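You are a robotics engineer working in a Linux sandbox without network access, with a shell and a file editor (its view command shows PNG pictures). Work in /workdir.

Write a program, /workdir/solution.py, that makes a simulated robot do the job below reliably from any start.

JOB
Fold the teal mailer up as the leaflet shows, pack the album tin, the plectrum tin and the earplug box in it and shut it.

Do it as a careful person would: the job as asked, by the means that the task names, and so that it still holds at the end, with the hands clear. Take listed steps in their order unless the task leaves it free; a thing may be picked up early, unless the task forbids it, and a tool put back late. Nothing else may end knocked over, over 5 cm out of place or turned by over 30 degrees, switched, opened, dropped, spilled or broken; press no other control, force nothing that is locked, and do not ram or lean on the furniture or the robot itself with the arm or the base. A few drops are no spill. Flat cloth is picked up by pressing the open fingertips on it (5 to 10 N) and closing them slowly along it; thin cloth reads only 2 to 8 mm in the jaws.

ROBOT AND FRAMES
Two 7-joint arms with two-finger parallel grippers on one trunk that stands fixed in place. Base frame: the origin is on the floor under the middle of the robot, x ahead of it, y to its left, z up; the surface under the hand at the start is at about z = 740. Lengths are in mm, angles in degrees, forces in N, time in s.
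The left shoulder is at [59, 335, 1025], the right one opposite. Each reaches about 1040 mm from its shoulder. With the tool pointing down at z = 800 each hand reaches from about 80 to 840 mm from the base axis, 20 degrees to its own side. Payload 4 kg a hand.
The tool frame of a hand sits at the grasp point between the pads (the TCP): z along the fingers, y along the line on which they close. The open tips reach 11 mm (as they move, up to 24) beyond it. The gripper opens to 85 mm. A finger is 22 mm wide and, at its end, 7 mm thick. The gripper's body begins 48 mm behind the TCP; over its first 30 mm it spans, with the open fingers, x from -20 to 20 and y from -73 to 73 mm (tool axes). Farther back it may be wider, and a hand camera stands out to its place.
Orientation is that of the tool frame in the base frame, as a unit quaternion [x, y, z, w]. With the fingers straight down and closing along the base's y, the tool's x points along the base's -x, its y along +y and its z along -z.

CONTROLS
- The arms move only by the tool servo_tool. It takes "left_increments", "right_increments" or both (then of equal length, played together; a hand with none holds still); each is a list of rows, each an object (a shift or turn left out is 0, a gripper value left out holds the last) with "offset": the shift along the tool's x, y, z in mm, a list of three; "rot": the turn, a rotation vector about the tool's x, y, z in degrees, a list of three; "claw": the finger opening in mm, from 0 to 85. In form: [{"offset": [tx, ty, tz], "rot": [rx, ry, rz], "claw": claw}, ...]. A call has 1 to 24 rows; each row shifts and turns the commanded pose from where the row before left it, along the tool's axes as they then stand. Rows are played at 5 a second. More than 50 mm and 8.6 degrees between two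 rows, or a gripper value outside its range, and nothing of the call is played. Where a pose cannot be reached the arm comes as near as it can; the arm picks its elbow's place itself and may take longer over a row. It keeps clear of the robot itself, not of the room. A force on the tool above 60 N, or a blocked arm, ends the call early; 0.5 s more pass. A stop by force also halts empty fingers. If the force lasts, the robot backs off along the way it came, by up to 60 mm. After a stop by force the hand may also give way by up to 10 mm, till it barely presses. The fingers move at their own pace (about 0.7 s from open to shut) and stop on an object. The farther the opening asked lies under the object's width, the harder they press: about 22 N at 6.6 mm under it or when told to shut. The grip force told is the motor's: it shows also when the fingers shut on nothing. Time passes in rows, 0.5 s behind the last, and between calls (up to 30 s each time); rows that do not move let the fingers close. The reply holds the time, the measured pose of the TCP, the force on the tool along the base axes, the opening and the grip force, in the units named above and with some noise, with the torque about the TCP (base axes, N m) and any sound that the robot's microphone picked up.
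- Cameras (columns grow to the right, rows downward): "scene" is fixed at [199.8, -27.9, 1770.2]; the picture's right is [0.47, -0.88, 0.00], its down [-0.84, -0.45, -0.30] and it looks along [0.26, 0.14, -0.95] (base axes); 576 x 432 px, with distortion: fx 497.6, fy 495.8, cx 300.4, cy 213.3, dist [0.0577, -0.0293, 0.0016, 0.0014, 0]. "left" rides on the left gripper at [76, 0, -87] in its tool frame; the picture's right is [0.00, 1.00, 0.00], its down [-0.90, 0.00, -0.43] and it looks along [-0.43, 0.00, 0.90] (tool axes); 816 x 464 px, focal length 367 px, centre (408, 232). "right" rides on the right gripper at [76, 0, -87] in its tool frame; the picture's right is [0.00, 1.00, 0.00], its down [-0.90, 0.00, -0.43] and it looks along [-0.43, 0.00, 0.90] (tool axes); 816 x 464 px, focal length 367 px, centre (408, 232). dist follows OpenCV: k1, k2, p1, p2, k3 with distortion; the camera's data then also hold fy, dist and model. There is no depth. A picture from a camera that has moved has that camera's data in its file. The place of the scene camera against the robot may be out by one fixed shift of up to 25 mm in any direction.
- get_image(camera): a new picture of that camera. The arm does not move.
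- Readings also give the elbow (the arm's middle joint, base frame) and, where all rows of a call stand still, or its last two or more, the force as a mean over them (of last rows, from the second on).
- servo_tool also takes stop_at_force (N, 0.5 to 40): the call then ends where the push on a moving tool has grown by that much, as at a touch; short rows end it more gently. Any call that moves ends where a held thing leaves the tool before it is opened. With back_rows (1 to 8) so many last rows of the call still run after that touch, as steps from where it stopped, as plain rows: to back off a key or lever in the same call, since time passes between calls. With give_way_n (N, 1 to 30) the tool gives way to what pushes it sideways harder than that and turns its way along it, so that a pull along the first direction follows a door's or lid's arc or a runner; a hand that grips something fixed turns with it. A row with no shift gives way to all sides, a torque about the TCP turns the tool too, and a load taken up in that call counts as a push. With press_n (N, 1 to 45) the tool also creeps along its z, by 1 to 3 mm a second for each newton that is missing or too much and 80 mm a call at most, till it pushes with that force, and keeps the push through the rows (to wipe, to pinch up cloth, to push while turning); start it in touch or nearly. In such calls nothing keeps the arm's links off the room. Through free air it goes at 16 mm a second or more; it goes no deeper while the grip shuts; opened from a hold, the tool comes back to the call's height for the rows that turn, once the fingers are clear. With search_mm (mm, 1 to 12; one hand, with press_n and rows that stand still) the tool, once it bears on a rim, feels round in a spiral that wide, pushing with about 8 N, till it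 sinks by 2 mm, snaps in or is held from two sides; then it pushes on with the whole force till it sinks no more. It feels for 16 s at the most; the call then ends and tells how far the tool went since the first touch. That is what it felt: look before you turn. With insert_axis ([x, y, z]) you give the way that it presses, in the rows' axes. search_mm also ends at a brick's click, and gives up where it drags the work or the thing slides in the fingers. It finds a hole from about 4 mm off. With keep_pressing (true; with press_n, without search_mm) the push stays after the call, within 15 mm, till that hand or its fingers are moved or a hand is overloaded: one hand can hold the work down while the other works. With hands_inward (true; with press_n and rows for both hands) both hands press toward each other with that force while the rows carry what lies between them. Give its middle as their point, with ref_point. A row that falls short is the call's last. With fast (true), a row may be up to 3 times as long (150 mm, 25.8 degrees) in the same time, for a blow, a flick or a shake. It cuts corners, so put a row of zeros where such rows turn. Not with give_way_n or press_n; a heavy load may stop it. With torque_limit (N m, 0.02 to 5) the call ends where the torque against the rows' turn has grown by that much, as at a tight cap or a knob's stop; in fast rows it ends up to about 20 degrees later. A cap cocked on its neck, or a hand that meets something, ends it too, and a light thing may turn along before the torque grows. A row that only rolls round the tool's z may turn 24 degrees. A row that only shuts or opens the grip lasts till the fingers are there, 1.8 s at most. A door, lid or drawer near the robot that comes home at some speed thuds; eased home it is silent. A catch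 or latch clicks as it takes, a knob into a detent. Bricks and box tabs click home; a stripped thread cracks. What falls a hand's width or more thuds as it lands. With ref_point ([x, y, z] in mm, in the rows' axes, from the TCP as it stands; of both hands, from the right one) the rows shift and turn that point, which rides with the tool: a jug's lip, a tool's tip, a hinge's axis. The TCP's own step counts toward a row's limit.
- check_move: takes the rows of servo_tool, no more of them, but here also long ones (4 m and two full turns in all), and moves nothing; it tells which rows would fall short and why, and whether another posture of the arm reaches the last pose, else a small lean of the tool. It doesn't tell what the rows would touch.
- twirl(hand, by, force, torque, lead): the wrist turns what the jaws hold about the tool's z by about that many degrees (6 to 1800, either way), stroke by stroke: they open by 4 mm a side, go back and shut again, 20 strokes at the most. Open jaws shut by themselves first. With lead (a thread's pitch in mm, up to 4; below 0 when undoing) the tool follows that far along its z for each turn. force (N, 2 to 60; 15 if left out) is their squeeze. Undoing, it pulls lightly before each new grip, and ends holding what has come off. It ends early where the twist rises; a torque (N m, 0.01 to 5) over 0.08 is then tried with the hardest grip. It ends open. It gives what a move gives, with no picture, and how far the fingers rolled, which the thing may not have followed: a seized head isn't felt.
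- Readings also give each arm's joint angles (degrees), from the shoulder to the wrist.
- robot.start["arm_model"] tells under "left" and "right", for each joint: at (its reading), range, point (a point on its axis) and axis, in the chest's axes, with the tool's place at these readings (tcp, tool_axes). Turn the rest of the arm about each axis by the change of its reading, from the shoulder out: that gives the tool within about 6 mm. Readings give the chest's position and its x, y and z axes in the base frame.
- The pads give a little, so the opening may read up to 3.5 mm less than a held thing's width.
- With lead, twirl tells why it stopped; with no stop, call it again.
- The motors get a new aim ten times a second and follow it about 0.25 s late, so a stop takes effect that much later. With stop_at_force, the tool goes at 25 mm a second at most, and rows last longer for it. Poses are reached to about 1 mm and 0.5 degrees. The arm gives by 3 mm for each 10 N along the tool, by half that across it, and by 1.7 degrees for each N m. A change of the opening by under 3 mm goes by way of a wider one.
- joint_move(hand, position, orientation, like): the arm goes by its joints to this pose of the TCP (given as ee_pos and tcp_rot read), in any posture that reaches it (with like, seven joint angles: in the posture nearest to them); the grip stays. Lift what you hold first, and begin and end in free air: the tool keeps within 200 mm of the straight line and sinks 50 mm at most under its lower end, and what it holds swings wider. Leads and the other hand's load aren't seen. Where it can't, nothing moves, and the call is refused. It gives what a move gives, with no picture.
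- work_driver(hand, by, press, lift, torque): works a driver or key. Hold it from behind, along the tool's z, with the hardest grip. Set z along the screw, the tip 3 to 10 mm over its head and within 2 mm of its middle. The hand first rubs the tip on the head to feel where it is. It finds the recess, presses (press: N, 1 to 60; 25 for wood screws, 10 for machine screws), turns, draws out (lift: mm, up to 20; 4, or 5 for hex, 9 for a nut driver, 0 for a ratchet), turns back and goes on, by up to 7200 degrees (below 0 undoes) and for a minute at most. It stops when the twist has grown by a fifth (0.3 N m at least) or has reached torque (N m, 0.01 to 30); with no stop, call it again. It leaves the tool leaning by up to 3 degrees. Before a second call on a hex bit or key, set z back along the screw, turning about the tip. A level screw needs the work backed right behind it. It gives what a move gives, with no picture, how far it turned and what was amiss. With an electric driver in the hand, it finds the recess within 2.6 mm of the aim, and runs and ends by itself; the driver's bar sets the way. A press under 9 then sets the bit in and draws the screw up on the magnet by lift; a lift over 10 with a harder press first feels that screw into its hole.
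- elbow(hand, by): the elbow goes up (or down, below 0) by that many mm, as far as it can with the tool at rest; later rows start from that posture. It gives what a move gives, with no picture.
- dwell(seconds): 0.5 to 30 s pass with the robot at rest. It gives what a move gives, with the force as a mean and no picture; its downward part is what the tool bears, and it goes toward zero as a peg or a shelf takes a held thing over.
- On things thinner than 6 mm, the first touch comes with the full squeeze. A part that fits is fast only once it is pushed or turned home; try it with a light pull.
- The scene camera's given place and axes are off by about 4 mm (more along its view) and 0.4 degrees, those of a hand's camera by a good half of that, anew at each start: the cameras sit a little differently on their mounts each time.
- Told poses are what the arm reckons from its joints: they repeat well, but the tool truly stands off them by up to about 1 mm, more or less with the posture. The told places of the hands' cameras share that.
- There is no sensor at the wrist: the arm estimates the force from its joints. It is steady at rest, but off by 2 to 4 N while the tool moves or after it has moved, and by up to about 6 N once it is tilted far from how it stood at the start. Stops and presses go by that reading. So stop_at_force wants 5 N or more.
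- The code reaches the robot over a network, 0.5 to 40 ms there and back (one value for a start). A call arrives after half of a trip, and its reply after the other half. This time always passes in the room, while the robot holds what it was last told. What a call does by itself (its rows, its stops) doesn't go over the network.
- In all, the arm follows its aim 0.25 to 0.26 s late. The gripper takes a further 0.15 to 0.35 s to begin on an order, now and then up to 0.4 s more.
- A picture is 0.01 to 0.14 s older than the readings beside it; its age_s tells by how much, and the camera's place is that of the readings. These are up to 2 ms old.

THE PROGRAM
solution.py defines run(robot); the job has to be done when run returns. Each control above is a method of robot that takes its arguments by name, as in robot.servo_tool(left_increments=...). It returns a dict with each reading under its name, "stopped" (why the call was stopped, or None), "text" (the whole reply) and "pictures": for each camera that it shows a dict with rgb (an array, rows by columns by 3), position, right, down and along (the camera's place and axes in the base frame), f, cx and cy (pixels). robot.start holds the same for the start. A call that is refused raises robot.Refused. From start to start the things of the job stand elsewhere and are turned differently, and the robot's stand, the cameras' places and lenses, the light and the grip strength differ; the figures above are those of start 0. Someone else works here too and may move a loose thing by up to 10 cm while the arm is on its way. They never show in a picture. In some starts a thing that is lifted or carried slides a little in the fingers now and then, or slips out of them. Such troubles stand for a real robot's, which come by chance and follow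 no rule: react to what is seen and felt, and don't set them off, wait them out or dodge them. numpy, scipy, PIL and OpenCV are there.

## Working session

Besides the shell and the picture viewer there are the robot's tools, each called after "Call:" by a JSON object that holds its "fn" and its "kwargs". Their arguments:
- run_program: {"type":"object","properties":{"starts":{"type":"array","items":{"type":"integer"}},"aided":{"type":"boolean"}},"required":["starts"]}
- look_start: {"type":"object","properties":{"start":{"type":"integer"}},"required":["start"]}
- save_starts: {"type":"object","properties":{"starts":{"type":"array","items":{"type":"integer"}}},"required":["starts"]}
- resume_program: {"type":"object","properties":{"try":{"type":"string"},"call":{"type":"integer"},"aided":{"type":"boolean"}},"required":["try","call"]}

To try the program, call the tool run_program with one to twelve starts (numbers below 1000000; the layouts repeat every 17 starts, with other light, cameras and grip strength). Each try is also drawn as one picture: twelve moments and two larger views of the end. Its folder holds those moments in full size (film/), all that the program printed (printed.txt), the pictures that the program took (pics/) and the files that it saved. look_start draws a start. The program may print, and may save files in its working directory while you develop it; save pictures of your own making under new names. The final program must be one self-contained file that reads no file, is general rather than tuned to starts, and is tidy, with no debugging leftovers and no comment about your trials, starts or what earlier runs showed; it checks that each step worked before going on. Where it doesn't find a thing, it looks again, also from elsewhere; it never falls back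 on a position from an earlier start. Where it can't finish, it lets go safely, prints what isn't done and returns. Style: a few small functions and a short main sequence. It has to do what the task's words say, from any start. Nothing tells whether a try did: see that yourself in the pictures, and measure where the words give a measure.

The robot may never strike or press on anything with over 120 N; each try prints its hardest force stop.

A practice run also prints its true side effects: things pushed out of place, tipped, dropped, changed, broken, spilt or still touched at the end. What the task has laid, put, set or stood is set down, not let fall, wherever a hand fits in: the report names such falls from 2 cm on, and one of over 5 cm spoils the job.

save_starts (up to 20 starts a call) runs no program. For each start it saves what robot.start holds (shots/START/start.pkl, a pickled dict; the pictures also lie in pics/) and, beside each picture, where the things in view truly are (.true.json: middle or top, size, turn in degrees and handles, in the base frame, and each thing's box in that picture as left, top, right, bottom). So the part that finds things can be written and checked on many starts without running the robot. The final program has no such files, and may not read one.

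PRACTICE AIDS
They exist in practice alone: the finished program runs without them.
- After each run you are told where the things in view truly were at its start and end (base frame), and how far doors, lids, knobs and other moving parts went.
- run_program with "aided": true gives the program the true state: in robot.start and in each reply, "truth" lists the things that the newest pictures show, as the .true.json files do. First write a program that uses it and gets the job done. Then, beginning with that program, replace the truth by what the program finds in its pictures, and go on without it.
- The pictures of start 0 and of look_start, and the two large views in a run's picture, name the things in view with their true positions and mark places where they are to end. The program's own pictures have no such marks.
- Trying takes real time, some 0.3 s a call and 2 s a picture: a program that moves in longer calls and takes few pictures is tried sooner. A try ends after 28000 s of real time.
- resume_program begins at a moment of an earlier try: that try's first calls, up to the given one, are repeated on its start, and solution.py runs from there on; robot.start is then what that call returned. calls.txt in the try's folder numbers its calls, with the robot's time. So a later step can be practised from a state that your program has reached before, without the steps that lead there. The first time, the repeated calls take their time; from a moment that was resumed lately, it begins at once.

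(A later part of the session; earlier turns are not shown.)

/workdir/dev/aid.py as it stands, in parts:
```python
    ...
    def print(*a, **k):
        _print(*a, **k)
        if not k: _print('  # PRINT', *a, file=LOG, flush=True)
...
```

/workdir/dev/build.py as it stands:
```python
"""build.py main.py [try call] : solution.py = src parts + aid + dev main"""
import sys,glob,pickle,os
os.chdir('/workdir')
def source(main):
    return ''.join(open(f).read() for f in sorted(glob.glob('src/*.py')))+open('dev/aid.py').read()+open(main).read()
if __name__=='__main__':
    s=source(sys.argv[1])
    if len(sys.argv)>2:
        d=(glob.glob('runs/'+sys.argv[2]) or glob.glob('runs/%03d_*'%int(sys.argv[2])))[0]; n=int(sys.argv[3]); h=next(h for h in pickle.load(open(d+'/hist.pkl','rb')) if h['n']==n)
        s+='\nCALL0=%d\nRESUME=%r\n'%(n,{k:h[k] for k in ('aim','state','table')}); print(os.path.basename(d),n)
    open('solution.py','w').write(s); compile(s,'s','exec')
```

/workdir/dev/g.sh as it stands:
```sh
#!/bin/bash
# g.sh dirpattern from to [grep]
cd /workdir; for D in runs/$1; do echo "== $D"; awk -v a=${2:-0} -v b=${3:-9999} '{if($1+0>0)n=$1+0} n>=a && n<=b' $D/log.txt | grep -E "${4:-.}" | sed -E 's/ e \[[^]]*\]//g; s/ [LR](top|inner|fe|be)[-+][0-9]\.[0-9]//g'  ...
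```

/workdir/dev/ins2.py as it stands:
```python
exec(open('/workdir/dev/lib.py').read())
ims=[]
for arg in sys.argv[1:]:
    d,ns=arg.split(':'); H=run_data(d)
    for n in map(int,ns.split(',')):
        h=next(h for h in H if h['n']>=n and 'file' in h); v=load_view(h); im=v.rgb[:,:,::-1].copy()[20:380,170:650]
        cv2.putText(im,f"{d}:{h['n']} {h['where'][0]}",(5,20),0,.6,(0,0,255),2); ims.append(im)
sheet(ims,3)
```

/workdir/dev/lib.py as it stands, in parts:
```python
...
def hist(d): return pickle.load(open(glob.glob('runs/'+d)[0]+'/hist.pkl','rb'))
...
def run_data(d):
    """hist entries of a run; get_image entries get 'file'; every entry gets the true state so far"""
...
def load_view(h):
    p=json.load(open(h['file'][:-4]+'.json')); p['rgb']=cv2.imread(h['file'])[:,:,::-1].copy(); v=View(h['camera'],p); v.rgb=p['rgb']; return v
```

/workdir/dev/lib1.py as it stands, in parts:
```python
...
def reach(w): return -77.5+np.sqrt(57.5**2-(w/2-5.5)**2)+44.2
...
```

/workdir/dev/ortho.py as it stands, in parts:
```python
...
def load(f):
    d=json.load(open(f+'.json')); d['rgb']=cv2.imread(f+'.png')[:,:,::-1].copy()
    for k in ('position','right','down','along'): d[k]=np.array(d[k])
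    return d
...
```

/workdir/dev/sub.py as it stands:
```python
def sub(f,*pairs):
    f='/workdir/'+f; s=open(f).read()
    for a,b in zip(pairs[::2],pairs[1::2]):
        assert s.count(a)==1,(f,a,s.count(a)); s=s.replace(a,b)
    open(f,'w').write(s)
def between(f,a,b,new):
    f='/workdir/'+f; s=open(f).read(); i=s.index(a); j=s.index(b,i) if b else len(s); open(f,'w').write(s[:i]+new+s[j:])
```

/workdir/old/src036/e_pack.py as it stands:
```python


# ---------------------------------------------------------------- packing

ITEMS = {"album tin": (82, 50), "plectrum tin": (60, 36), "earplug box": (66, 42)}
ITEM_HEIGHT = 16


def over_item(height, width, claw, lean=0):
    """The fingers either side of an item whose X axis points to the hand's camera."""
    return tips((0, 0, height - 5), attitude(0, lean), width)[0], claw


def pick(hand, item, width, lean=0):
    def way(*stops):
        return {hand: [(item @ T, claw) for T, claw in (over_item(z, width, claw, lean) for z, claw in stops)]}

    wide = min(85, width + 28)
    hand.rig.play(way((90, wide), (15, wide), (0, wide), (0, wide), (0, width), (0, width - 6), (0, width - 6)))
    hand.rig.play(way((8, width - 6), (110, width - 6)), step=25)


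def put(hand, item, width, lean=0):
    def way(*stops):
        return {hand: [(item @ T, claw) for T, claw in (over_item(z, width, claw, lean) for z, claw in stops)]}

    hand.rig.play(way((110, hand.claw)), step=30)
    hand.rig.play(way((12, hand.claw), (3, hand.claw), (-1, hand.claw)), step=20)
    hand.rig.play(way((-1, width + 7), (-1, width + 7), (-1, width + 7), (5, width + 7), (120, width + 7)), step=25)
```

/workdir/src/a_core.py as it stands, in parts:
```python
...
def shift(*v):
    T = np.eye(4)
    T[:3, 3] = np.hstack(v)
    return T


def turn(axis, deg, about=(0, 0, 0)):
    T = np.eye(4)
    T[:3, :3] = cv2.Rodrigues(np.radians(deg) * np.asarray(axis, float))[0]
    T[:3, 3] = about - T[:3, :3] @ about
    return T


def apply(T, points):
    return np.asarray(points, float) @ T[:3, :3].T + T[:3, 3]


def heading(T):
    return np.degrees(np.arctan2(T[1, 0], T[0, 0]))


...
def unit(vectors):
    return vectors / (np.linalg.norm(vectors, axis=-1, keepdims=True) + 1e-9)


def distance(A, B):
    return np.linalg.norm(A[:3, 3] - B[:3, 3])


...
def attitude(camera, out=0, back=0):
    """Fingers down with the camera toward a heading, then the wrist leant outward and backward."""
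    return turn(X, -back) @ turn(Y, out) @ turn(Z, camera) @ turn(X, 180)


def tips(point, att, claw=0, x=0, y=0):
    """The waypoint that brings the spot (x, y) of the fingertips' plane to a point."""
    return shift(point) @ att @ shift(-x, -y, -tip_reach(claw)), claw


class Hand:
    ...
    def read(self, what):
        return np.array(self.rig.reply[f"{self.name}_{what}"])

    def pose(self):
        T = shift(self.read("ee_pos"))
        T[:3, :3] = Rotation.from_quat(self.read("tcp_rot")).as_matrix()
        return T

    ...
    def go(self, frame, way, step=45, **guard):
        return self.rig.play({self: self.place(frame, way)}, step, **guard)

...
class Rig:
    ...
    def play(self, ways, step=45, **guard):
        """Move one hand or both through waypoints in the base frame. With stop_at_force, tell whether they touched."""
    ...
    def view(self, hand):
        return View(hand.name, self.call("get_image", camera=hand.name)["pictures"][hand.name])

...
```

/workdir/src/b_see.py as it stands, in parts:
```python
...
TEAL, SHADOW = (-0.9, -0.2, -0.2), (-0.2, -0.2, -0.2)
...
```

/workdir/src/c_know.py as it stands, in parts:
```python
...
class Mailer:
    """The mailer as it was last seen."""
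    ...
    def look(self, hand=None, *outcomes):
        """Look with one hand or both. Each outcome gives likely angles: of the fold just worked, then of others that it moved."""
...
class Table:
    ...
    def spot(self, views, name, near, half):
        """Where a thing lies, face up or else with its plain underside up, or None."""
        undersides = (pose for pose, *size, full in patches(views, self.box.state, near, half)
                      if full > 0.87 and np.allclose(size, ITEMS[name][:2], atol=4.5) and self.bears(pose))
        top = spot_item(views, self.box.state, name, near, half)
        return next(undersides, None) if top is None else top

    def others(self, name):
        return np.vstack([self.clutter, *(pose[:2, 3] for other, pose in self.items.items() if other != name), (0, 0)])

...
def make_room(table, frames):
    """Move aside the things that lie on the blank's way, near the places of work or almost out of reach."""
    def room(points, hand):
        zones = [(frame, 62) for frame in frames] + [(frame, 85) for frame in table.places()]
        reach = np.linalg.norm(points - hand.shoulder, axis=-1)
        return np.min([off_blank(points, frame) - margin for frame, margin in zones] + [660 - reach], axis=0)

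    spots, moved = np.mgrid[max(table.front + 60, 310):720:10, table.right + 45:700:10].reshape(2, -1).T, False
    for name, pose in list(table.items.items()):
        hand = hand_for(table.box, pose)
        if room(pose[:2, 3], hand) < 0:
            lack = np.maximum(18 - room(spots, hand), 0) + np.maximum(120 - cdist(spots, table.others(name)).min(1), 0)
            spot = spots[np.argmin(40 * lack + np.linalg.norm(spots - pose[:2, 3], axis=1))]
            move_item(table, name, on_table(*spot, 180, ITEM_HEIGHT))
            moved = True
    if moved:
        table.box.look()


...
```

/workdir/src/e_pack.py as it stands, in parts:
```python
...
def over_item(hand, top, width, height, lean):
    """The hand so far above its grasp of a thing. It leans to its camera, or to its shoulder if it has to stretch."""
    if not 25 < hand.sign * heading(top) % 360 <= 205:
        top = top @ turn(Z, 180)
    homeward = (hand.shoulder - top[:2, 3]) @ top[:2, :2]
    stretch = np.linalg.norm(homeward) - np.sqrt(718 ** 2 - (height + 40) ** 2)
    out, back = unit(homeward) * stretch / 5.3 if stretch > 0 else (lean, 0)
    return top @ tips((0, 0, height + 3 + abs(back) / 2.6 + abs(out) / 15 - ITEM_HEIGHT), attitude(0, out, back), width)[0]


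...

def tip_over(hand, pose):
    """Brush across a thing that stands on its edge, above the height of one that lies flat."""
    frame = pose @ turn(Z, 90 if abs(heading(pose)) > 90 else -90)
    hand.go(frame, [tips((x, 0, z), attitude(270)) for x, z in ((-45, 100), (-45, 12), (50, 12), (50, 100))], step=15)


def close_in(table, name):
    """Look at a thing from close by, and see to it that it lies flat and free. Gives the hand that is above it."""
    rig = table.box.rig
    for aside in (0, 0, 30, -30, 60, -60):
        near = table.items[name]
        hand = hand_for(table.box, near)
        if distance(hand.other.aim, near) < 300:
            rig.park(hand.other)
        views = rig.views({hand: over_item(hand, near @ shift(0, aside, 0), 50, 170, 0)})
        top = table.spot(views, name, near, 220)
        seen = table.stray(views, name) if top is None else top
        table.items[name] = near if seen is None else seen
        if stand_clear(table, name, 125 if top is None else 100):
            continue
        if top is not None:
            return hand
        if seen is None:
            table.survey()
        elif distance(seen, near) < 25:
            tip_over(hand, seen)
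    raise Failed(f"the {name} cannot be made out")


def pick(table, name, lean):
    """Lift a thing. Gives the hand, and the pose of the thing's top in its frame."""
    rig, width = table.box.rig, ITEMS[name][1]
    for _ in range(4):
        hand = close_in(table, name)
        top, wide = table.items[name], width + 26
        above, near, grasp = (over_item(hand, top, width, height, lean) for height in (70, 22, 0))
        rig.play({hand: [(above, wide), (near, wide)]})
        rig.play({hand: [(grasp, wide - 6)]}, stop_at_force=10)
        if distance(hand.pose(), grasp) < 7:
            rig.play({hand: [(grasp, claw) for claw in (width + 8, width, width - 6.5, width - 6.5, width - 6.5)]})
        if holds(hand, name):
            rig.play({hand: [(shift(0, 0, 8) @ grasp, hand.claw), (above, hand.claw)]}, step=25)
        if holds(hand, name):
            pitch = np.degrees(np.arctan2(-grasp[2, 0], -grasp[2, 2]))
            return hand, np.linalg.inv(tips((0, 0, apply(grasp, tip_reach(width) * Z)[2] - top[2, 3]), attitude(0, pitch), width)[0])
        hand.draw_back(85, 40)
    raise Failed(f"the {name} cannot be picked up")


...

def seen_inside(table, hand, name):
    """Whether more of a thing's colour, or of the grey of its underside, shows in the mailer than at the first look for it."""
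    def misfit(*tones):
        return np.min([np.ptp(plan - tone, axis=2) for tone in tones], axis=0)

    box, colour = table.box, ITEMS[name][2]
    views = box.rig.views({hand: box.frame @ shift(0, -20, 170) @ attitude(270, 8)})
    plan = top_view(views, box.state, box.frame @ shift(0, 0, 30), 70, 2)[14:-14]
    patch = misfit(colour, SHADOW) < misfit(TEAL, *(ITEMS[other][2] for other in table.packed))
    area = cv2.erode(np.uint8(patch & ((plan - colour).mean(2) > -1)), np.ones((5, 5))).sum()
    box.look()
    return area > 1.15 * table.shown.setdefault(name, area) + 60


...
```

View /tmp/a.png

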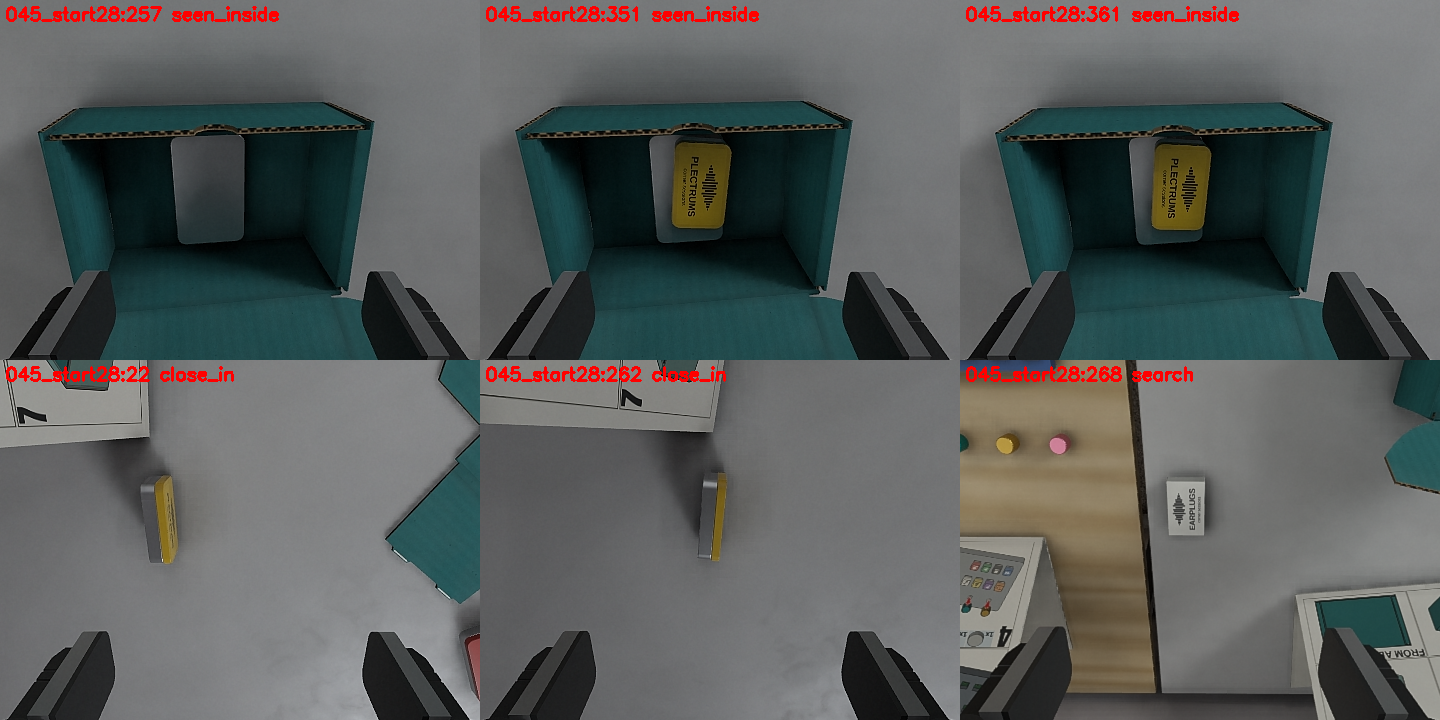

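```bash
cd /workdir && python3 dev/ins2.py 045_start21:203,215,225; W=200 dev/g.sh '045_start22' 0 90 'PRINT|DROP|!|put|(alb|ple|ear) \[' | cut -c1-200 | head -30;  W=200 dev/g.sh '045_start33' 0 110 'PRINT|DROP|!|pry|lift_' | cut -c1-200 | head -30
```

```text
== runs/045_start22
1 2s get_ready BOX [606.1 44.7 84.4 0.0] alb [472.0 372.0 8.0] ple [631.0 377.0 8.0] ear [405.0 -175.0 8.0]
20 35s pick L [312.2 165.3 74.4] w 50.4 F [-0.9 0.0 -0.3] alb [472.0 373.0 79.0]
21 38s put L [372.6 169.3 56.3] w 43.6 F [-0.0 0.1 -0.6] alb [477.0 412.0 8.0] !stopped in row 13 (left hand): the held thing left the tool; the commanded pose is now the measured one
22 39s put L [380.6 171.0 51.7] w 43.6 F [-0.6 -0.3 1.1] R [-389.1 127.5 299.6] w 85.1 F [1.5 1.4 -0.2]
23 41s put L [380.5 170.5 16.2] w 43.6 F [0.4 0.2 1.7] !stopped in row 2 (left hand): the force on the tool changed by as much as was asked; the commanded pose now lies on the row's line, as far along
  # PRINT Could not fold the back wall up: the album tin was not set down.
46 89s pick L [352.7 164.5 72.6] w 49.9 F [-0.4 1.1 0.4] alb [478.0 412.0 78.0]
47 92s put L [382.6 161.2 53.0] w 43.6 F [-0.4 0.1 0.6] alb [483.0 434.0 8.0] !stopped in row 6 (left hand): the held thing left the tool; the commanded pose is now the measured one
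48 93s put L [381.6 160.9 51.8] w 43.6 F [0.5 0.1 0.7] R [-389.1 127.9 299.7] w 85.1 F [1.6 2.3 0.2]
49 95s put L [382.4 161.2 16.1] w 43.6 F [-0.8 0.6 2.1] !stopped in row 2 (left hand): the force on the tool changed by as much as was asked; the commanded pose now lies on the row's line, as far alon
  # PRINT Could not fold the back wall up: the album tin was not set down.
72 142s pick R [-235.7 178.5 73.8] w 41.1 F [1.0 2.3 -2.1] ear [406.0 -173.0 78.0]
73 144s put R [-285.4 -106.5 53.0] w 41.1 F [1.3 2.3 -0.9] ear [685.0 -251.0 57.0]
74 147s put R [-285.3 -106.3 3.4] w 41.1 F [0.9 1.6 2.3] ear [685.0 -251.0 8.0]
75 149s put R [-285.5 -105.2 73.0] w 50.4 F [-0.3 1.9 -1.1]
== runs/045_start33
50 103s lift_lid R [-1.6 299.2 100.4] w 54.1 F [-0.1 -0.4 -0.1]
52 109s pry R [-3.6 301.8 2.6] w 54.1 F [0.6 1.6 1.4]
53 111s pry R [-5.4 295.6 8.0] w 54.1 F [0.4 0.9 -1.3]
54 113s lift_panel R [-1.7 64.1 223.3] w 54.1 F [-0.3 0.6 -1.1]
55 115s lift_lid R [-3.8 254.8 198.0] w 54.1 F [-1.3 -0.1 -0.6]
56 118s lift_lid R [215.3 153.7 228.5] w 70.4 F [-2.7 0.6 -1.3]
  # PRINT Could not fold the back wall up: the lid did not come up.
76 160s lift_lid R [-1.6 299.5 100.4] w 53.6 F [-1.2 -0.0 -0.1]
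78 166s pry R [0.2 307.9 2.4] w 53.6 F [0.3 11.5 -2.7]
79 168s pry R [-2.7 307.9 11.9] w 53.2 F [-0.2 14.8 -0.7] BOX [398.0 -50.2 -92.2 0.0] flap=3 lid=4
80 171s lift_panel R [-2.2 66.0 222.3] w 53.6 F [0.9 1.7 -0.1] flap=6 back=68 lid=30
81 174s lift_lid R [-4.0 255.9 198.3] w 53.6 F [-0.3 -0.0 -0.7] flap=1 back=27
82 177s lift_lid R [214.5 153.9 228.0] w 70.0 F [-3.6 1.8 -1.9] lid=12
89 195s lift_off L [-30.4 -8.8 63.3] w 0.0 F [1.6 0.3 0.9] BOX [395.2 -49.2 -93.2 2.0] lid=5 back=38
100 228s lift_off L [-187.4 -0.9 71.5] w 85.2 F [0.7 -2.7 -0.1]
106 244s pry R [-3.3 -139.2 -0.1] w 54.1 F [-0.7 -8.4 2.4] BOX [523.1 0.7 -92.2 0.0]
107 246s pry R [-1.1 -138.4 5.4] w 54.1 F [-1.7 -6.0 -1.2] BOX [526.2 0.0 -91.2 0.0] front=8 back=80
108 249s lift_panel R [-5.6 -97.7 49.4] w 54.1 F [-0.7 -4.1 1.6] BOX [528.6 -0.4 -90.2 0.0] front=65
110 251s lift_off L [-30.8 0.7 102.5] w 0.0 F [0.8 -1.0 0.9] BOX [526.6 0.7 -90.2 0.0]
```

View /tmp/a.png

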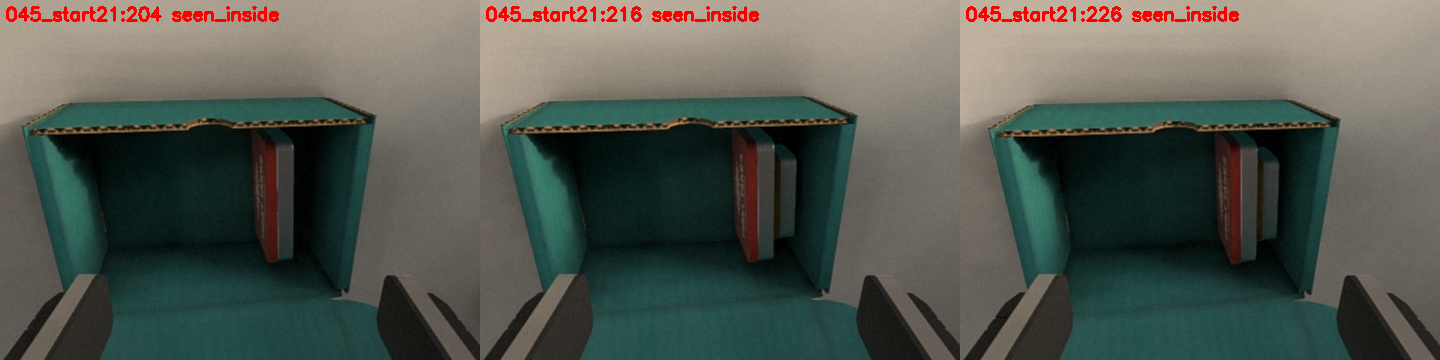

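```bash
cd /workdir && python3 - <<'E'
exec(open('dev/sub.py').read())
sub('src/e_pack.py','''    """The hand so far above its grasp of a thing. It leans to its camera, or to its shoulder if it has to stretch."""
    if not 25 < hand.sign * heading(top) % 360 <= 205:
        top = top @ turn(Z, 180)
    homeward = (hand.shoulder - top[:2, 3]) @ top[:2, :2]
    stretch = np.linalg.norm(homeward) - np.sqrt(718 ** 2 - (height + 40) ** 2)
    out, back = unit(homeward) * stretch / 5.3 if stretch > 0 else (lean, 0)
''','''    """The hand so far above its grasp of a thing. It leans to its camera, and as it must to keep the wrist in reach."""
    if not 25 < hand.sign * heading(top) % 360 <= 205:
        top = top @ turn(Z, 180)
    homeward = (hand.shoulder - top[:2, 3]) @ top[:2, :2] - (5.3 * lean, 0)
    far = np.linalg.norm(homeward)
    stretch = far - np.clip(far, *np.sqrt(np.square((262, 718)) - (height + 40) ** 2))
    out, back = (lean, 0) + unit(homeward) * stretch / 5.3
''',
'''def tip_over(hand, pose):
    """Brush across a thing that stands on its edge, above the height of one that lies flat."""
    frame = pose @ turn(Z, 90 if abs(heading(pose)) > 90 else -90)
    hand.go(frame, [tips((x, 0, z), attitude(270)) for x, z in ((-45, 100), (-45, 12), (50, 12), (50, 100))], step=15)
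''','''def tip_over(box, hand, pose):
    """Brush toward the mailer across a thing that stands on its edge."""
    way = 48 * np.sign((box.frame - pose)[:3, 3] @ pose[:3, 1])
    stroke = (-way, 100), (-way, 20), (way, 20), (way, 100)
    box.rig.play({hand: [(over_item(hand, pose @ shift(0, y, 0), 0, height, 0), 0) for y, height in stroke]}, step=15)
''',
'tip_over(hand, seen)','tip_over(table.box, hand, seen)',
'''    for _ in range(4):
        hand = close_in(table, name)
        top, wide = table.items[name], width + 26
        above, near, grasp = (over_item(hand, top, width, height, lean) for height in (70, 22, 0))
        rig.play({hand: [(above, wide), (near, wide)]})
        rig.play({hand: [(grasp, wide - 6)]}, stop_at_force=10)
''','''    for attempt in range(4):
        hand = close_in(table, name)
        top, wide = table.items[name], width + 26
        above, near, grasp = (over_item(hand, top, width, height, lean) for height in (70, 22, 0))
        rig.play({hand: [(above, wide), (near, wide), (near, wide)]})
        seen = table.spot([rig.view(hand)], name, top, 80)
        if attempt > 1 if seen is None else distance(seen, top) < 7:
            rig.play({hand: [(grasp, wide - 6)]}, stop_at_force=10)
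''',
'''    def misfit(*tones):
        return np.min([np.ptp(plan - tone, axis=2) for tone in tones], axis=0)

    box, colour = table.box, ITEMS[name][2]
''','''    box, colour = table.box, ITEMS[name][2]
''',
'''    patch = misfit(colour, SHADOW) < misfit(TEAL, *(ITEMS[other][2] for other in table.packed))
    area = cv2.erode(np.uint8(patch & ((plan - colour).mean(2) > -1)), np.ones((5, 5))).sum()
    box.look()
    return area > 1.15 * table.shown.setdefault(name, area) + 60
''','''    rest = np.min([np.ptp(plan - tone, axis=2) for tone in (TEAL, *(ITEMS[other][2] for other in table.packed))], axis=0)
    likes = ((np.ptp(plan - tone, axis=2) < np.minimum(rest, 0.55)) & ((plan - colour).mean(2) > -1) for tone in (colour, SHADOW))
    areas = np.array([cv2.erode(np.uint8(like), np.ones((5, 5))).sum() for like in likes])
    box.look()
    return any(areas > 1.15 * table.shown.setdefault(name, areas) + 60)
''')
sub('src/c_know.py','''            lack = np.maximum(18 - room(spots, hand), 0) + np.maximum(120 - cdist(spots, table.others(name)).min(1), 0)
''','''            gaps = room(spots, hand) - 18, cdist(spots, table.others(name)).min(1) - 120, cdist(spots, [hand.shoulder])[:, 0] - 310
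            lack = -np.minimum(gaps, 0).sum(0)
''')
E
cat > dev/ins.py <<'E'
exec(open('/workdir/dev/lib.py').read())
exec(open('src/e_pack.py').read().replace('return any(areas > 1.15 * table.shown.setdefault(name, areas) + 60)','return areas'))
for d in sorted(sum((glob.glob('runs/'+a) for a in sys.argv[1:]),[])):
    H=run_data(d[5:]); out=[]; last=None
    for h in H:
        if 'file' in h and h['where'][0]=='seen_inside':
            class R: views=lambda p:[load_view(h)]
            box=Mailer(R); box.state=h['state']; box.look=lambda:0; packed=list(pickle.loads(h['table'])['packed']) if 'table' in h else []
            ins={}
            for name in ITEMS:
                p=apply(np.linalg.inv(box.frame),h['items'][name][:3,3]) if name in h['items'] else (999,0); ins[name]=abs(p[0])<70 and abs(p[1])<50
            k=sum(ins.values())
            if k==last: continue
            last=k; o=''
            for name in list(ITEMS)[max(k-1,0):k+1]:
                o+='%s%d,%d '%(name[0].upper() if ins[name] else name[0],*seen_inside(type("T",(),dict(box=box,packed=list(ITEMS)[:list(ITEMS).index(name)])),0,name))
            out.append(o)
    print(d[5:],*out,sep='| ')
E
python3 dev/ins.py '045_*' '038_*' '04[0-4]_*' '039_*' 2>&1 | cut -c1-200
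```

```text
038_start0| A212,5 p0,5 | P247,4 e4,4 | E518,518 
038_start10| A205,24 p0,16 | P394,6 e6,6 | E558,558 
038_start12| A188,9 p0,7 | P389,12 e12,12 | E633,633 
038_start13| A195,2 p0,2 | P395,0 e0,0 | E687,687 
038_start14| A262,5 p0,1 | P204,0 e0,0 | E423,423 
038_start15| A195,11 p0,11 
038_start2| A212,2 p0,1 | P376,0 e0,0 | E634,634 
038_start3| A191,16 p0,15 | P379,10 e10,10 | E620,620 
038_start4| A220,15 p0,10 | P398,0 e0,0 | E542,542 
038_start6| A220,6 p0,5 | P394,0 e0,0 | E637,637 
038_start7| A196,12 p0,8 | P302,11 e11,11 | E607,607 
038_start8| A270,19 p0,15 | P291,0 e0,0 | E643,643 
039_start15| a0,0 
040_start1
040_start12
040_start14
040_start3
040_start8
041_start15| a0,0 | A203,11 p0,8 
042_start15| a0,0 
043_start15| a0,5 | A0,700 p0,697 
044_start15| a0,5 | A188,13 p0,9 | P264,9 e8,8 
045_start19| a0,14 | A0,576 p0,566 | P368,326 e15,15 | E522,522 
045_start21| a0,11 | A3,94 p0,71 | P0,130 e59,59 
045_start22| a0,0 | A196,6 p0,4 | P372,0 e0,0 | E213,213 
045_start23| a0,5 | A0,720 p0,714 | P0,699 e486,486 | E630,630 
045_start26| a0,22 | A251,21 p0,15 | P244,15 e15,15 | E232,232 
045_start27| a0,19 
045_start28| a0,12 | A0,678 p0,656 | P113,111 e76,76 
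045_start33| a0,7 | A110,9 p0,1 | P121,0 e0,0 | E171,171 
```

```bash
cd /workdir && python3 - <<'E'
exec(open('dev/sub.py').read())
sub('src/e_pack.py','''    rest = np.min([np.ptp(plan - tone, axis=2) for tone in (TEAL, *(ITEMS[other][2] for other in table.packed))], axis=0)
    likes = ((np.ptp(plan - tone, axis=2) < np.minimum(rest, 0.55)) & ((plan - colour).mean(2) > -1) for tone in (colour, SHADOW))
''','''    misfits = np.array([np.ptp(plan - tone, axis=2) for tone in (colour, SHADOW, TEAL, *(ITEMS[n][2] for n in table.packed))])
    likes = (misfits[:2] < misfits.min(0) + 0.03) & ((plan - colour).mean(2) > -1)
''')
E
python3 dev/ins.py '045_*' '038_*' '04[134]_*' 2>&1 | cut -c1-200; cat dev/ml.sh
```

```text
038_start0| A181,5 p0,5 | P264,4 e4,4 | E518,518 
038_start10| A144,16 p0,16 | P394,6 e6,6 | E558,558 
038_start12| A172,9 p0,8 | P395,12 e12,12 | E633,633 
038_start13| A178,2 p0,2 | P395,0 e0,0 | E687,687 
038_start14| A182,1 p0,1 | P401,0 e0,0 | E423,423 
038_start15| A189,11 p0,11 
038_start2| A173,1 p0,1 | P377,0 e0,0 | E634,634 
038_start3| A176,15 p0,15 | P379,10 e10,10 | E620,620 
038_start4| A166,10 p0,10 | P398,0 e0,0 | E542,542 
038_start6| A165,5 p0,5 | P396,0 e0,0 | E637,637 
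038_start7| A167,8 p0,8 | P314,11 e11,11 | E607,607 
038_start8| A214,15 p0,15 | P406,0 e0,0 | E643,643 
041_start15| a0,0 | A159,8 p0,8 
043_start15| a0,5 | A0,702 p0,699 
044_start15| a0,5 | A152,9 p0,9 | P266,9 e8,8 
045_start19| a0,14 | A0,609 p0,598 | P368,349 e15,15 | E522,522 
045_start21| a0,11 | A3,86 p0,71 | P0,131 e59,59 
045_start22| a0,0 | A157,4 p0,4 | P372,0 e0,0 | E213,213 
045_start23| a0,7 | A0,720 p0,714 | P0,699 e486,486 | E630,630 
045_start26| a0,22 | A178,18 p0,17 | P245,15 e15,15 | E232,232 
045_start27| a0,19 
045_start28| a0,12 | A0,681 p0,656 | P114,124 e76,76 
045_start33| a0,7 | A86,5 p0,5 | P137,0 e0,0 | E187,187 
#!/bin/bash
# ml.sh layouts... : mock runs, two at a time, only warnings
cd /workdir; echo $@ | tr ' ' '\n' | xargs -P2 -I{} sh -c 'L={} python3 /tmp/t1.py > /tmp/l{}.txt 2>&1'
for k in $@; do echo "== $k"; sed -E 's/ e \[[^]]*\] w [-0-9.]+//g; s/\{[lr].link[ab]>(front|right wall|left wall|right wing) [0-9]+\}//g' /tmp/l$k.txt | grep -E "\{|Could|table|done|mailer is|Error|File|slide.*(BOX|alb|ple|ear)" | cut -c1-200; done
```

```bash
cd /workdir && python3 - <<'E'
exec(open('dev/sub.py').read())
sub('src/e_pack.py','''    likes = (misfits[:2] < misfits.min(0) + 0.03) & ((plan - colour).mean(2) > -1)
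''','''    likes = ([misfits[0], misfits[:2].min(0)] < misfits.min(0) + 0.03) & ((plan - colour).mean(2) > -1)
''')
E
python3 dev/ins.py '045_*' '038_start1*' '04[134]_*' 2>&1 | cut -c1-200; cat /tmp/t1.py | head -20; dev/ml.sh 10 11
```

```text
038_start10| A144,739 p0,16 | P394,400 e6,6 | E558,558 
038_start12| A172,758 p0,8 | P395,407 e12,12 | E633,633 
038_start13| A178,701 p0,2 | P395,395 e0,0 | E687,687 
038_start14| A182,734 p0,1 | P401,401 e0,0 | E423,423 
038_start15| A189,784 p0,11 
041_start15| a0,0 | A159,772 p0,8 
043_start15| a0,5 | A0,702 p0,699 
044_start15| a0,5 | A152,724 p0,9 | P266,347 e8,8 
045_start19| a0,14 | A0,609 p0,598 | P368,816 e15,15 | E522,522 
045_start21| a0,11 | A3,363 p0,71 | P0,131 e59,59 
045_start22| a0,0 | A157,744 p0,4 | P372,372 e0,0 | E213,213 
045_start23| a0,7 | A0,720 p0,714 | P0,699 e486,486 | E630,630 
045_start26| a0,22 | A178,765 p0,17 | P245,266 e15,15 | E232,232 
045_start27| a0,19 
045_start28| a0,12 | A0,681 p0,656 | P114,507 e76,76 
045_start33| a0,7 | A86,570 p0,5 | P137,171 e0,0 | E187,187 
import sys,json,glob,os; sys.path.insert(0,'/workdir/dev')
from sim import *
CORNER={0:(270,-400),1:(265,-520),2:(260,-410),3:(200,-450),4:(370,-450),5:(310,-300),6:(210,-400),7:(270,-425),8:(365,-440),9:(260,-410),10:(240,-470),11:(250,-305),12:(305,-410),13:(290,-350),14:(260,-290),15:(215,-440),16:(350,-450)}
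k=int(os.environ.get('L',1)); d={}
for s in (k,k+17):
    for f in glob.glob(f'/workdir/shots/{s}/pics/*.true.json'):
        j=json.load(open(f)); d.update({t['name']:(*t['centre'][:2],t.get('yaw')) for t in (j if isinstance(j,list) else j['things']) if 'centre' in t})
m=simulate('dev/m0.py',*d['teal mailer'],corner=CORNER[k],items=[d[n] for n in ('album tin','plectrum tin','earplug box')])
import pickle; pickle.dump(m.film,open(f'/tmp/film{k}.pkl','wb'))
== 10
  # table 240.0 -470.0 [[355.0, -70.0], [480.0, 0.0]] mounts [0.0 0.0 0.0 0.0 0.0 0.0 0.0 0.0 0.0 0.0 0.0 0.0] []
26 48s slide L [137.2 -66.5 0.0] R [-141.1 71.7 0.0] BOX [431.9 12.7 170.2 0.0]
27 50s slide L [135.6 -65.7 -0.0] R [-140.2 74.3 -0.0] BOX [411.0 -19.6 -174.7 0.0]
31 64s slide L [-140.4 -66.6 -0.0] R [137.6 75.6 -0.0] BOX [379.8 -56.9 -103.4 0.0]
32 66s slide L [-140.2 -68.5 0.0] R [135.7 73.5 -0.0] BOX [354.5 -69.8 -92.4 0.0]
73 175s fold_ear R [55.0 -25.5 15.9] BOX [469.9 1.7 -93.0 0.0] front=82 Rfe=143 {!lim right j4 142}
98 231s raise_side R [235.3 2.2 173.5] BOX [470.7 2.8 -92.3 0.0] front=86 Rfe=82 Rbe=85 Rwall=46 Rtop=38 Rinner=13 {r.folla>lid 0}
120 289s fold_ear BOX [474.9 0.5 -92.9 0.0] back=77 {l.folla>left front ear 1} {l.knucklea>left front ear 0}
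121 291s fold_ear L [-161.8 15.9 45.5] BOX [472.7 1.6 -92.2 0.0] back=80 Lbe=79 {l.folla>left front ear 2}
147 342s raise_side L [-37.2 -2.1 67.3] BOX [479.7 1.6 -92.1 0.6] Lfe=89 Lbe=89 Lwall=90 Ltop=75 Linner=32  {!near l.camera r.backbox 8}
148 344s raise_side  {!near l.camera r.backbox 8}
149 346s raise_side L [-233.6 -1.1 173.5] Lfe=81 Lbe=79 Lwall=47 Ltop=38 Linner=12  {!near l.camera r.backbox 8}
165 386s close_in L [-328.4 -125.3 183.1] {!lim left j5 169}
166 388s pick L [-328.4 -126.2 32.1] {!lim left j4 140}
167 389s pick L [-328.4 -125.9 8.2] {!lim left j4 140}
168 390s pick L [-328.4 -125.2 3.5] {!lim left j4 140}
169 392s pick L [-328.4 -125.3 73.4] alb [370.0 335.0 77.8] {!lim left j4 138}
194 446s pick R [410.9 -93.4 7.3] {!lim right j4 137}
195 448s pick R [410.9 -92.9 3.5] {!lim right j4 137}
216 507s hold_side L [-80.0 -19.9 46.9] {!lim left j5 170}
225 535s shut_lid L [-150.1 -0.0 272.8] {!lim left j7 -175} {!IK left 93} {!lim left j6 -117}
226 536s shut_lid L [-150.1 -0.0 272.8] {!IK left 112} {!lim left j6 -117}
227 538s shut_lid L [-0.1 86.7 215.7] flap=53 {!IK left 197} {!lim left j6 -117}
228 543s shut_lid L [-0.1 -23.3 92.7] front=78 back=77 lid=81 flap=77 {!IK left 302} {!lim left j6 -117} {!lim left j7 -175}
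The mailer is folded, packed and shut.
== 11
  # table 250.0 -305.0 [[365.0, 13.0], [480.0, 95.0]] mounts [0.0 0.0 0.0 0.0 0.0 0.0 0.0 0.0 0.0 0.0 0.0 0.0] []
17 37s slide L [-140.0 -61.0 -0.0] R [144.8 60.9 -0.0] BOX [365.0 16.3 -89.3 0.0]
21 48s pin_floor L [-31.5 -19.9 6.3] {!lim left j4 140}
31 71s lift_off L [-29.2 -17.2 63.0] BOX [361.7 16.8 -90.2 1.1] back=39 lid=6 {!lim left j4 140}
33 77s _look L [-261.8 -127.8 282.2] {!lim left j4 138}
58 144s fold_ear R [55.0 -25.5 15.9] BOX [470.4 96.7 -92.9 0.0] front=82 Rfe=143 {!lim right j4 137}
105 258s fold_ear BOX [475.5 95.6 -92.8 0.0] back=77 {l.knucklea>left front ear 1} {l.folla>left front ear 1}
106 260s fold_ear L [-161.9 16.0 45.5] BOX [473.2 96.6 -92.2 0.0] back=80 Lbe=79 {l.folla>left front ear 1}
132 311s raise_side L [-37.2 -2.0 67.3] BOX [480.1 96.6 -92.0 0.6] Lfe=89 Lbe=89 Lwall=90 Ltop=75 Linner=32  {!near l.camera r.backbox 0}
133 313s raise_side  {!near l.camera r.backbox 8}
134 315s raise_side L [-233.6 -1.0 173.5] back=80 Lfe=81 Lbe=79 Lwall=47 Ltop=38 Linner=12  {!near l.camera r.backbox 8}
135 318s _look L [-258.2 -135.2 282.2] front=81  {!lim left j6 -111}
136 320s _look L [-251.4 -10.2 147.8]  {!lim left j6 -109}
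147 345s _look L [-257.5 -136.1 282.2] R [268.1 -113.7 282.2] {!lim left j6 -111}
148 348s seen_inside L [-1.5 -20.0 159.4] {!lim left j6 -110}
149 352s _look L [-257.5 -136.1 282.2] {!lim left j6 -111}
150 354s close_in L [-351.4 -106.3 183.1] {!lim left j6 -109}
160 374s _look L [-257.5 -136.1 282.2] {!lim left j6 -112}
161 377s seen_inside L [-1.5 -20.0 159.4] {!lim left j6 -111}
162 381s _look L [-257.5 -136.1 282.2] {!lim left j6 -111}
163 383s close_in L [-260.6 159.8 183.1] {!lim left j6 -110}
173 401s _look L [-257.5 -136.1 282.2] {!lim left j6 -112}
188 435s _look L [-251.2 -10.8 147.8] alb [479.0 97.2 10.6] ple [479.0 96.8 26.6] ear [479.1 96.1 42.5] {!lim left j6 -109}
200 474s hold_side L [-80.0 -19.9 46.9] {!lim left j5 170}
206 493s _look L [-257.5 -136.1 282.2] R [268.1 -113.7 282.2] {!lim left j6 -112}
208 497s _look L [-251.3 -10.7 147.8] {!lim left j6 -109}
209 502s shut_lid L [-150.1 -0.0 272.8] {!lim left j7 -174} {!lim left j6 -117} {!IK left 56}
210 503s shut_lid L [-150.1 -0.0 272.8] {!IK left 76} {!lim left j6 -117}
211 505s shut_lid L [-0.1 87.0 215.7] flap=53 {!IK left 177} {!lim left j6 -117}
212 510s shut_lid L [-0.1 -23.3 92.7] front=78 back=77 lid=81 flap=77 {!IK left 188} {!lim left j6 -117} {!lim left j7 -175}
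The mailer is folded, packed and shut.
```

```bash
cd /workdir && cat > dev/jl.py <<'E'
import pickle,glob,sys,numpy as np
for d in sorted(sum((glob.glob('runs/'+a) for a in sys.argv[1:]),[])):
    H=pickle.load(open(d+'/hist.pkl','rb')); o=[]
    for s in ('left','right'):
        J=np.array([h['reply'][s+'_joint angles'] for h in H])
        for k,f in ((3,np.argmax),(4,lambda a:np.argmax(abs(a))),(5,np.argmin),(6,lambda a:np.argmax(abs(a)))):
            i=f(J[:,k]); o.append('%s%d %.0f %s'%(s[0],k+1,J[i,k],H[i]['where'][0][:8]))
    print(d[5:],*o,sep='|')
E
python3 dev/jl.py '045_*' '038_start1*'
```

```text
038_start10|l4 145 pick|l5 92 pick|l6 -18 lift_lid|l7 176 roll_sid|r4 144 pick|r5 102 pick|r6 12 pick|r7 175 roll_sid
038_start12|l4 131 lift_lid|l5 77 fold_win|l6 -17 raise_ba|l7 175 roll_sid|r4 119 look|r5 -71 raise_ba|r6 18 fold_ear|r7 176 roll_sid
038_start13|l4 132 pin_floo|l5 82 fold_win|l6 -20 pin_floo|l7 175 roll_sid|r4 132 slide|r5 64 roll_sid|r6 16 slide|r7 176 roll_sid
038_start14|l4 143 pick|l5 88 fold_win|l6 -19 pin_floo|l7 176 crease_f|r4 132 slide|r5 -64 lift_off|r6 9 fold_ear|r7 176 roll_sid
038_start15|l4 145 pick|l5 88 pick|l6 -30 pin_floo|l7 175 search|r4 128 look|r5 69 roll_sid|r6 15 fold_ear|r7 176 roll_sid
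045_start19|l4 135 pick|l5 85 fold_win|l6 -18 raise_ba|l7 176 roll_sid|r4 122 look|r5 -73 lift_off|r6 15 fold_ear|r7 176 roll_sid
045_start21|l4 128 pin_floo|l5 67 pick|l6 -17 raise_ba|l7 176 search|r4 133 slide|r5 69 look|r6 14 slide|r7 175 search
045_start22|l4 132 pin_floo|l5 84 fold_win|l6 -20 pin_floo|l7 176 search|r4 133 slide|r5 -70 raise_ba|r6 16 slide|r7 176 roll_sid
045_start23|l4 145 pick|l5 100 pick|l6 -29 pin_floo|l7 176 crease_f|r4 131 pick|r5 70 roll_sid|r6 9 pick|r7 176 roll_sid
045_start26|l4 142 pick|l5 97 pick|l6 -23 pin_floo|l7 175 roll_sid|r4 134 pick|r5 71 draw_bac|r6 11 hold_sid|r7 175 roll_sid
045_start27|l4 145 pick|l5 86 pick|l6 -18 pin_floo|l7 169 park|r4 135 put|r5 76 roll_sid|r6 18 put|r7 175 roll_sid
045_start28|l4 134 pin_floo|l5 -91 close_in|l6 -20 pin_floo|l7 -176 draw_bac|r4 128 find|r5 -59 find|r6 2 fold_ear|r7 170 roll_sid
045_start33|l4 132 draw_bac|l5 82 fold_win|l6 -15 pin_floo|l7 176 crease_f|r4 114 look|r5 70 roll_sid|r6 26 pry|r7 175 roll_sid
```

```bash
cd /workdir; python3 dev/build.py dev/m0.py && grep -c DROP solution.py
```

```text
0
```

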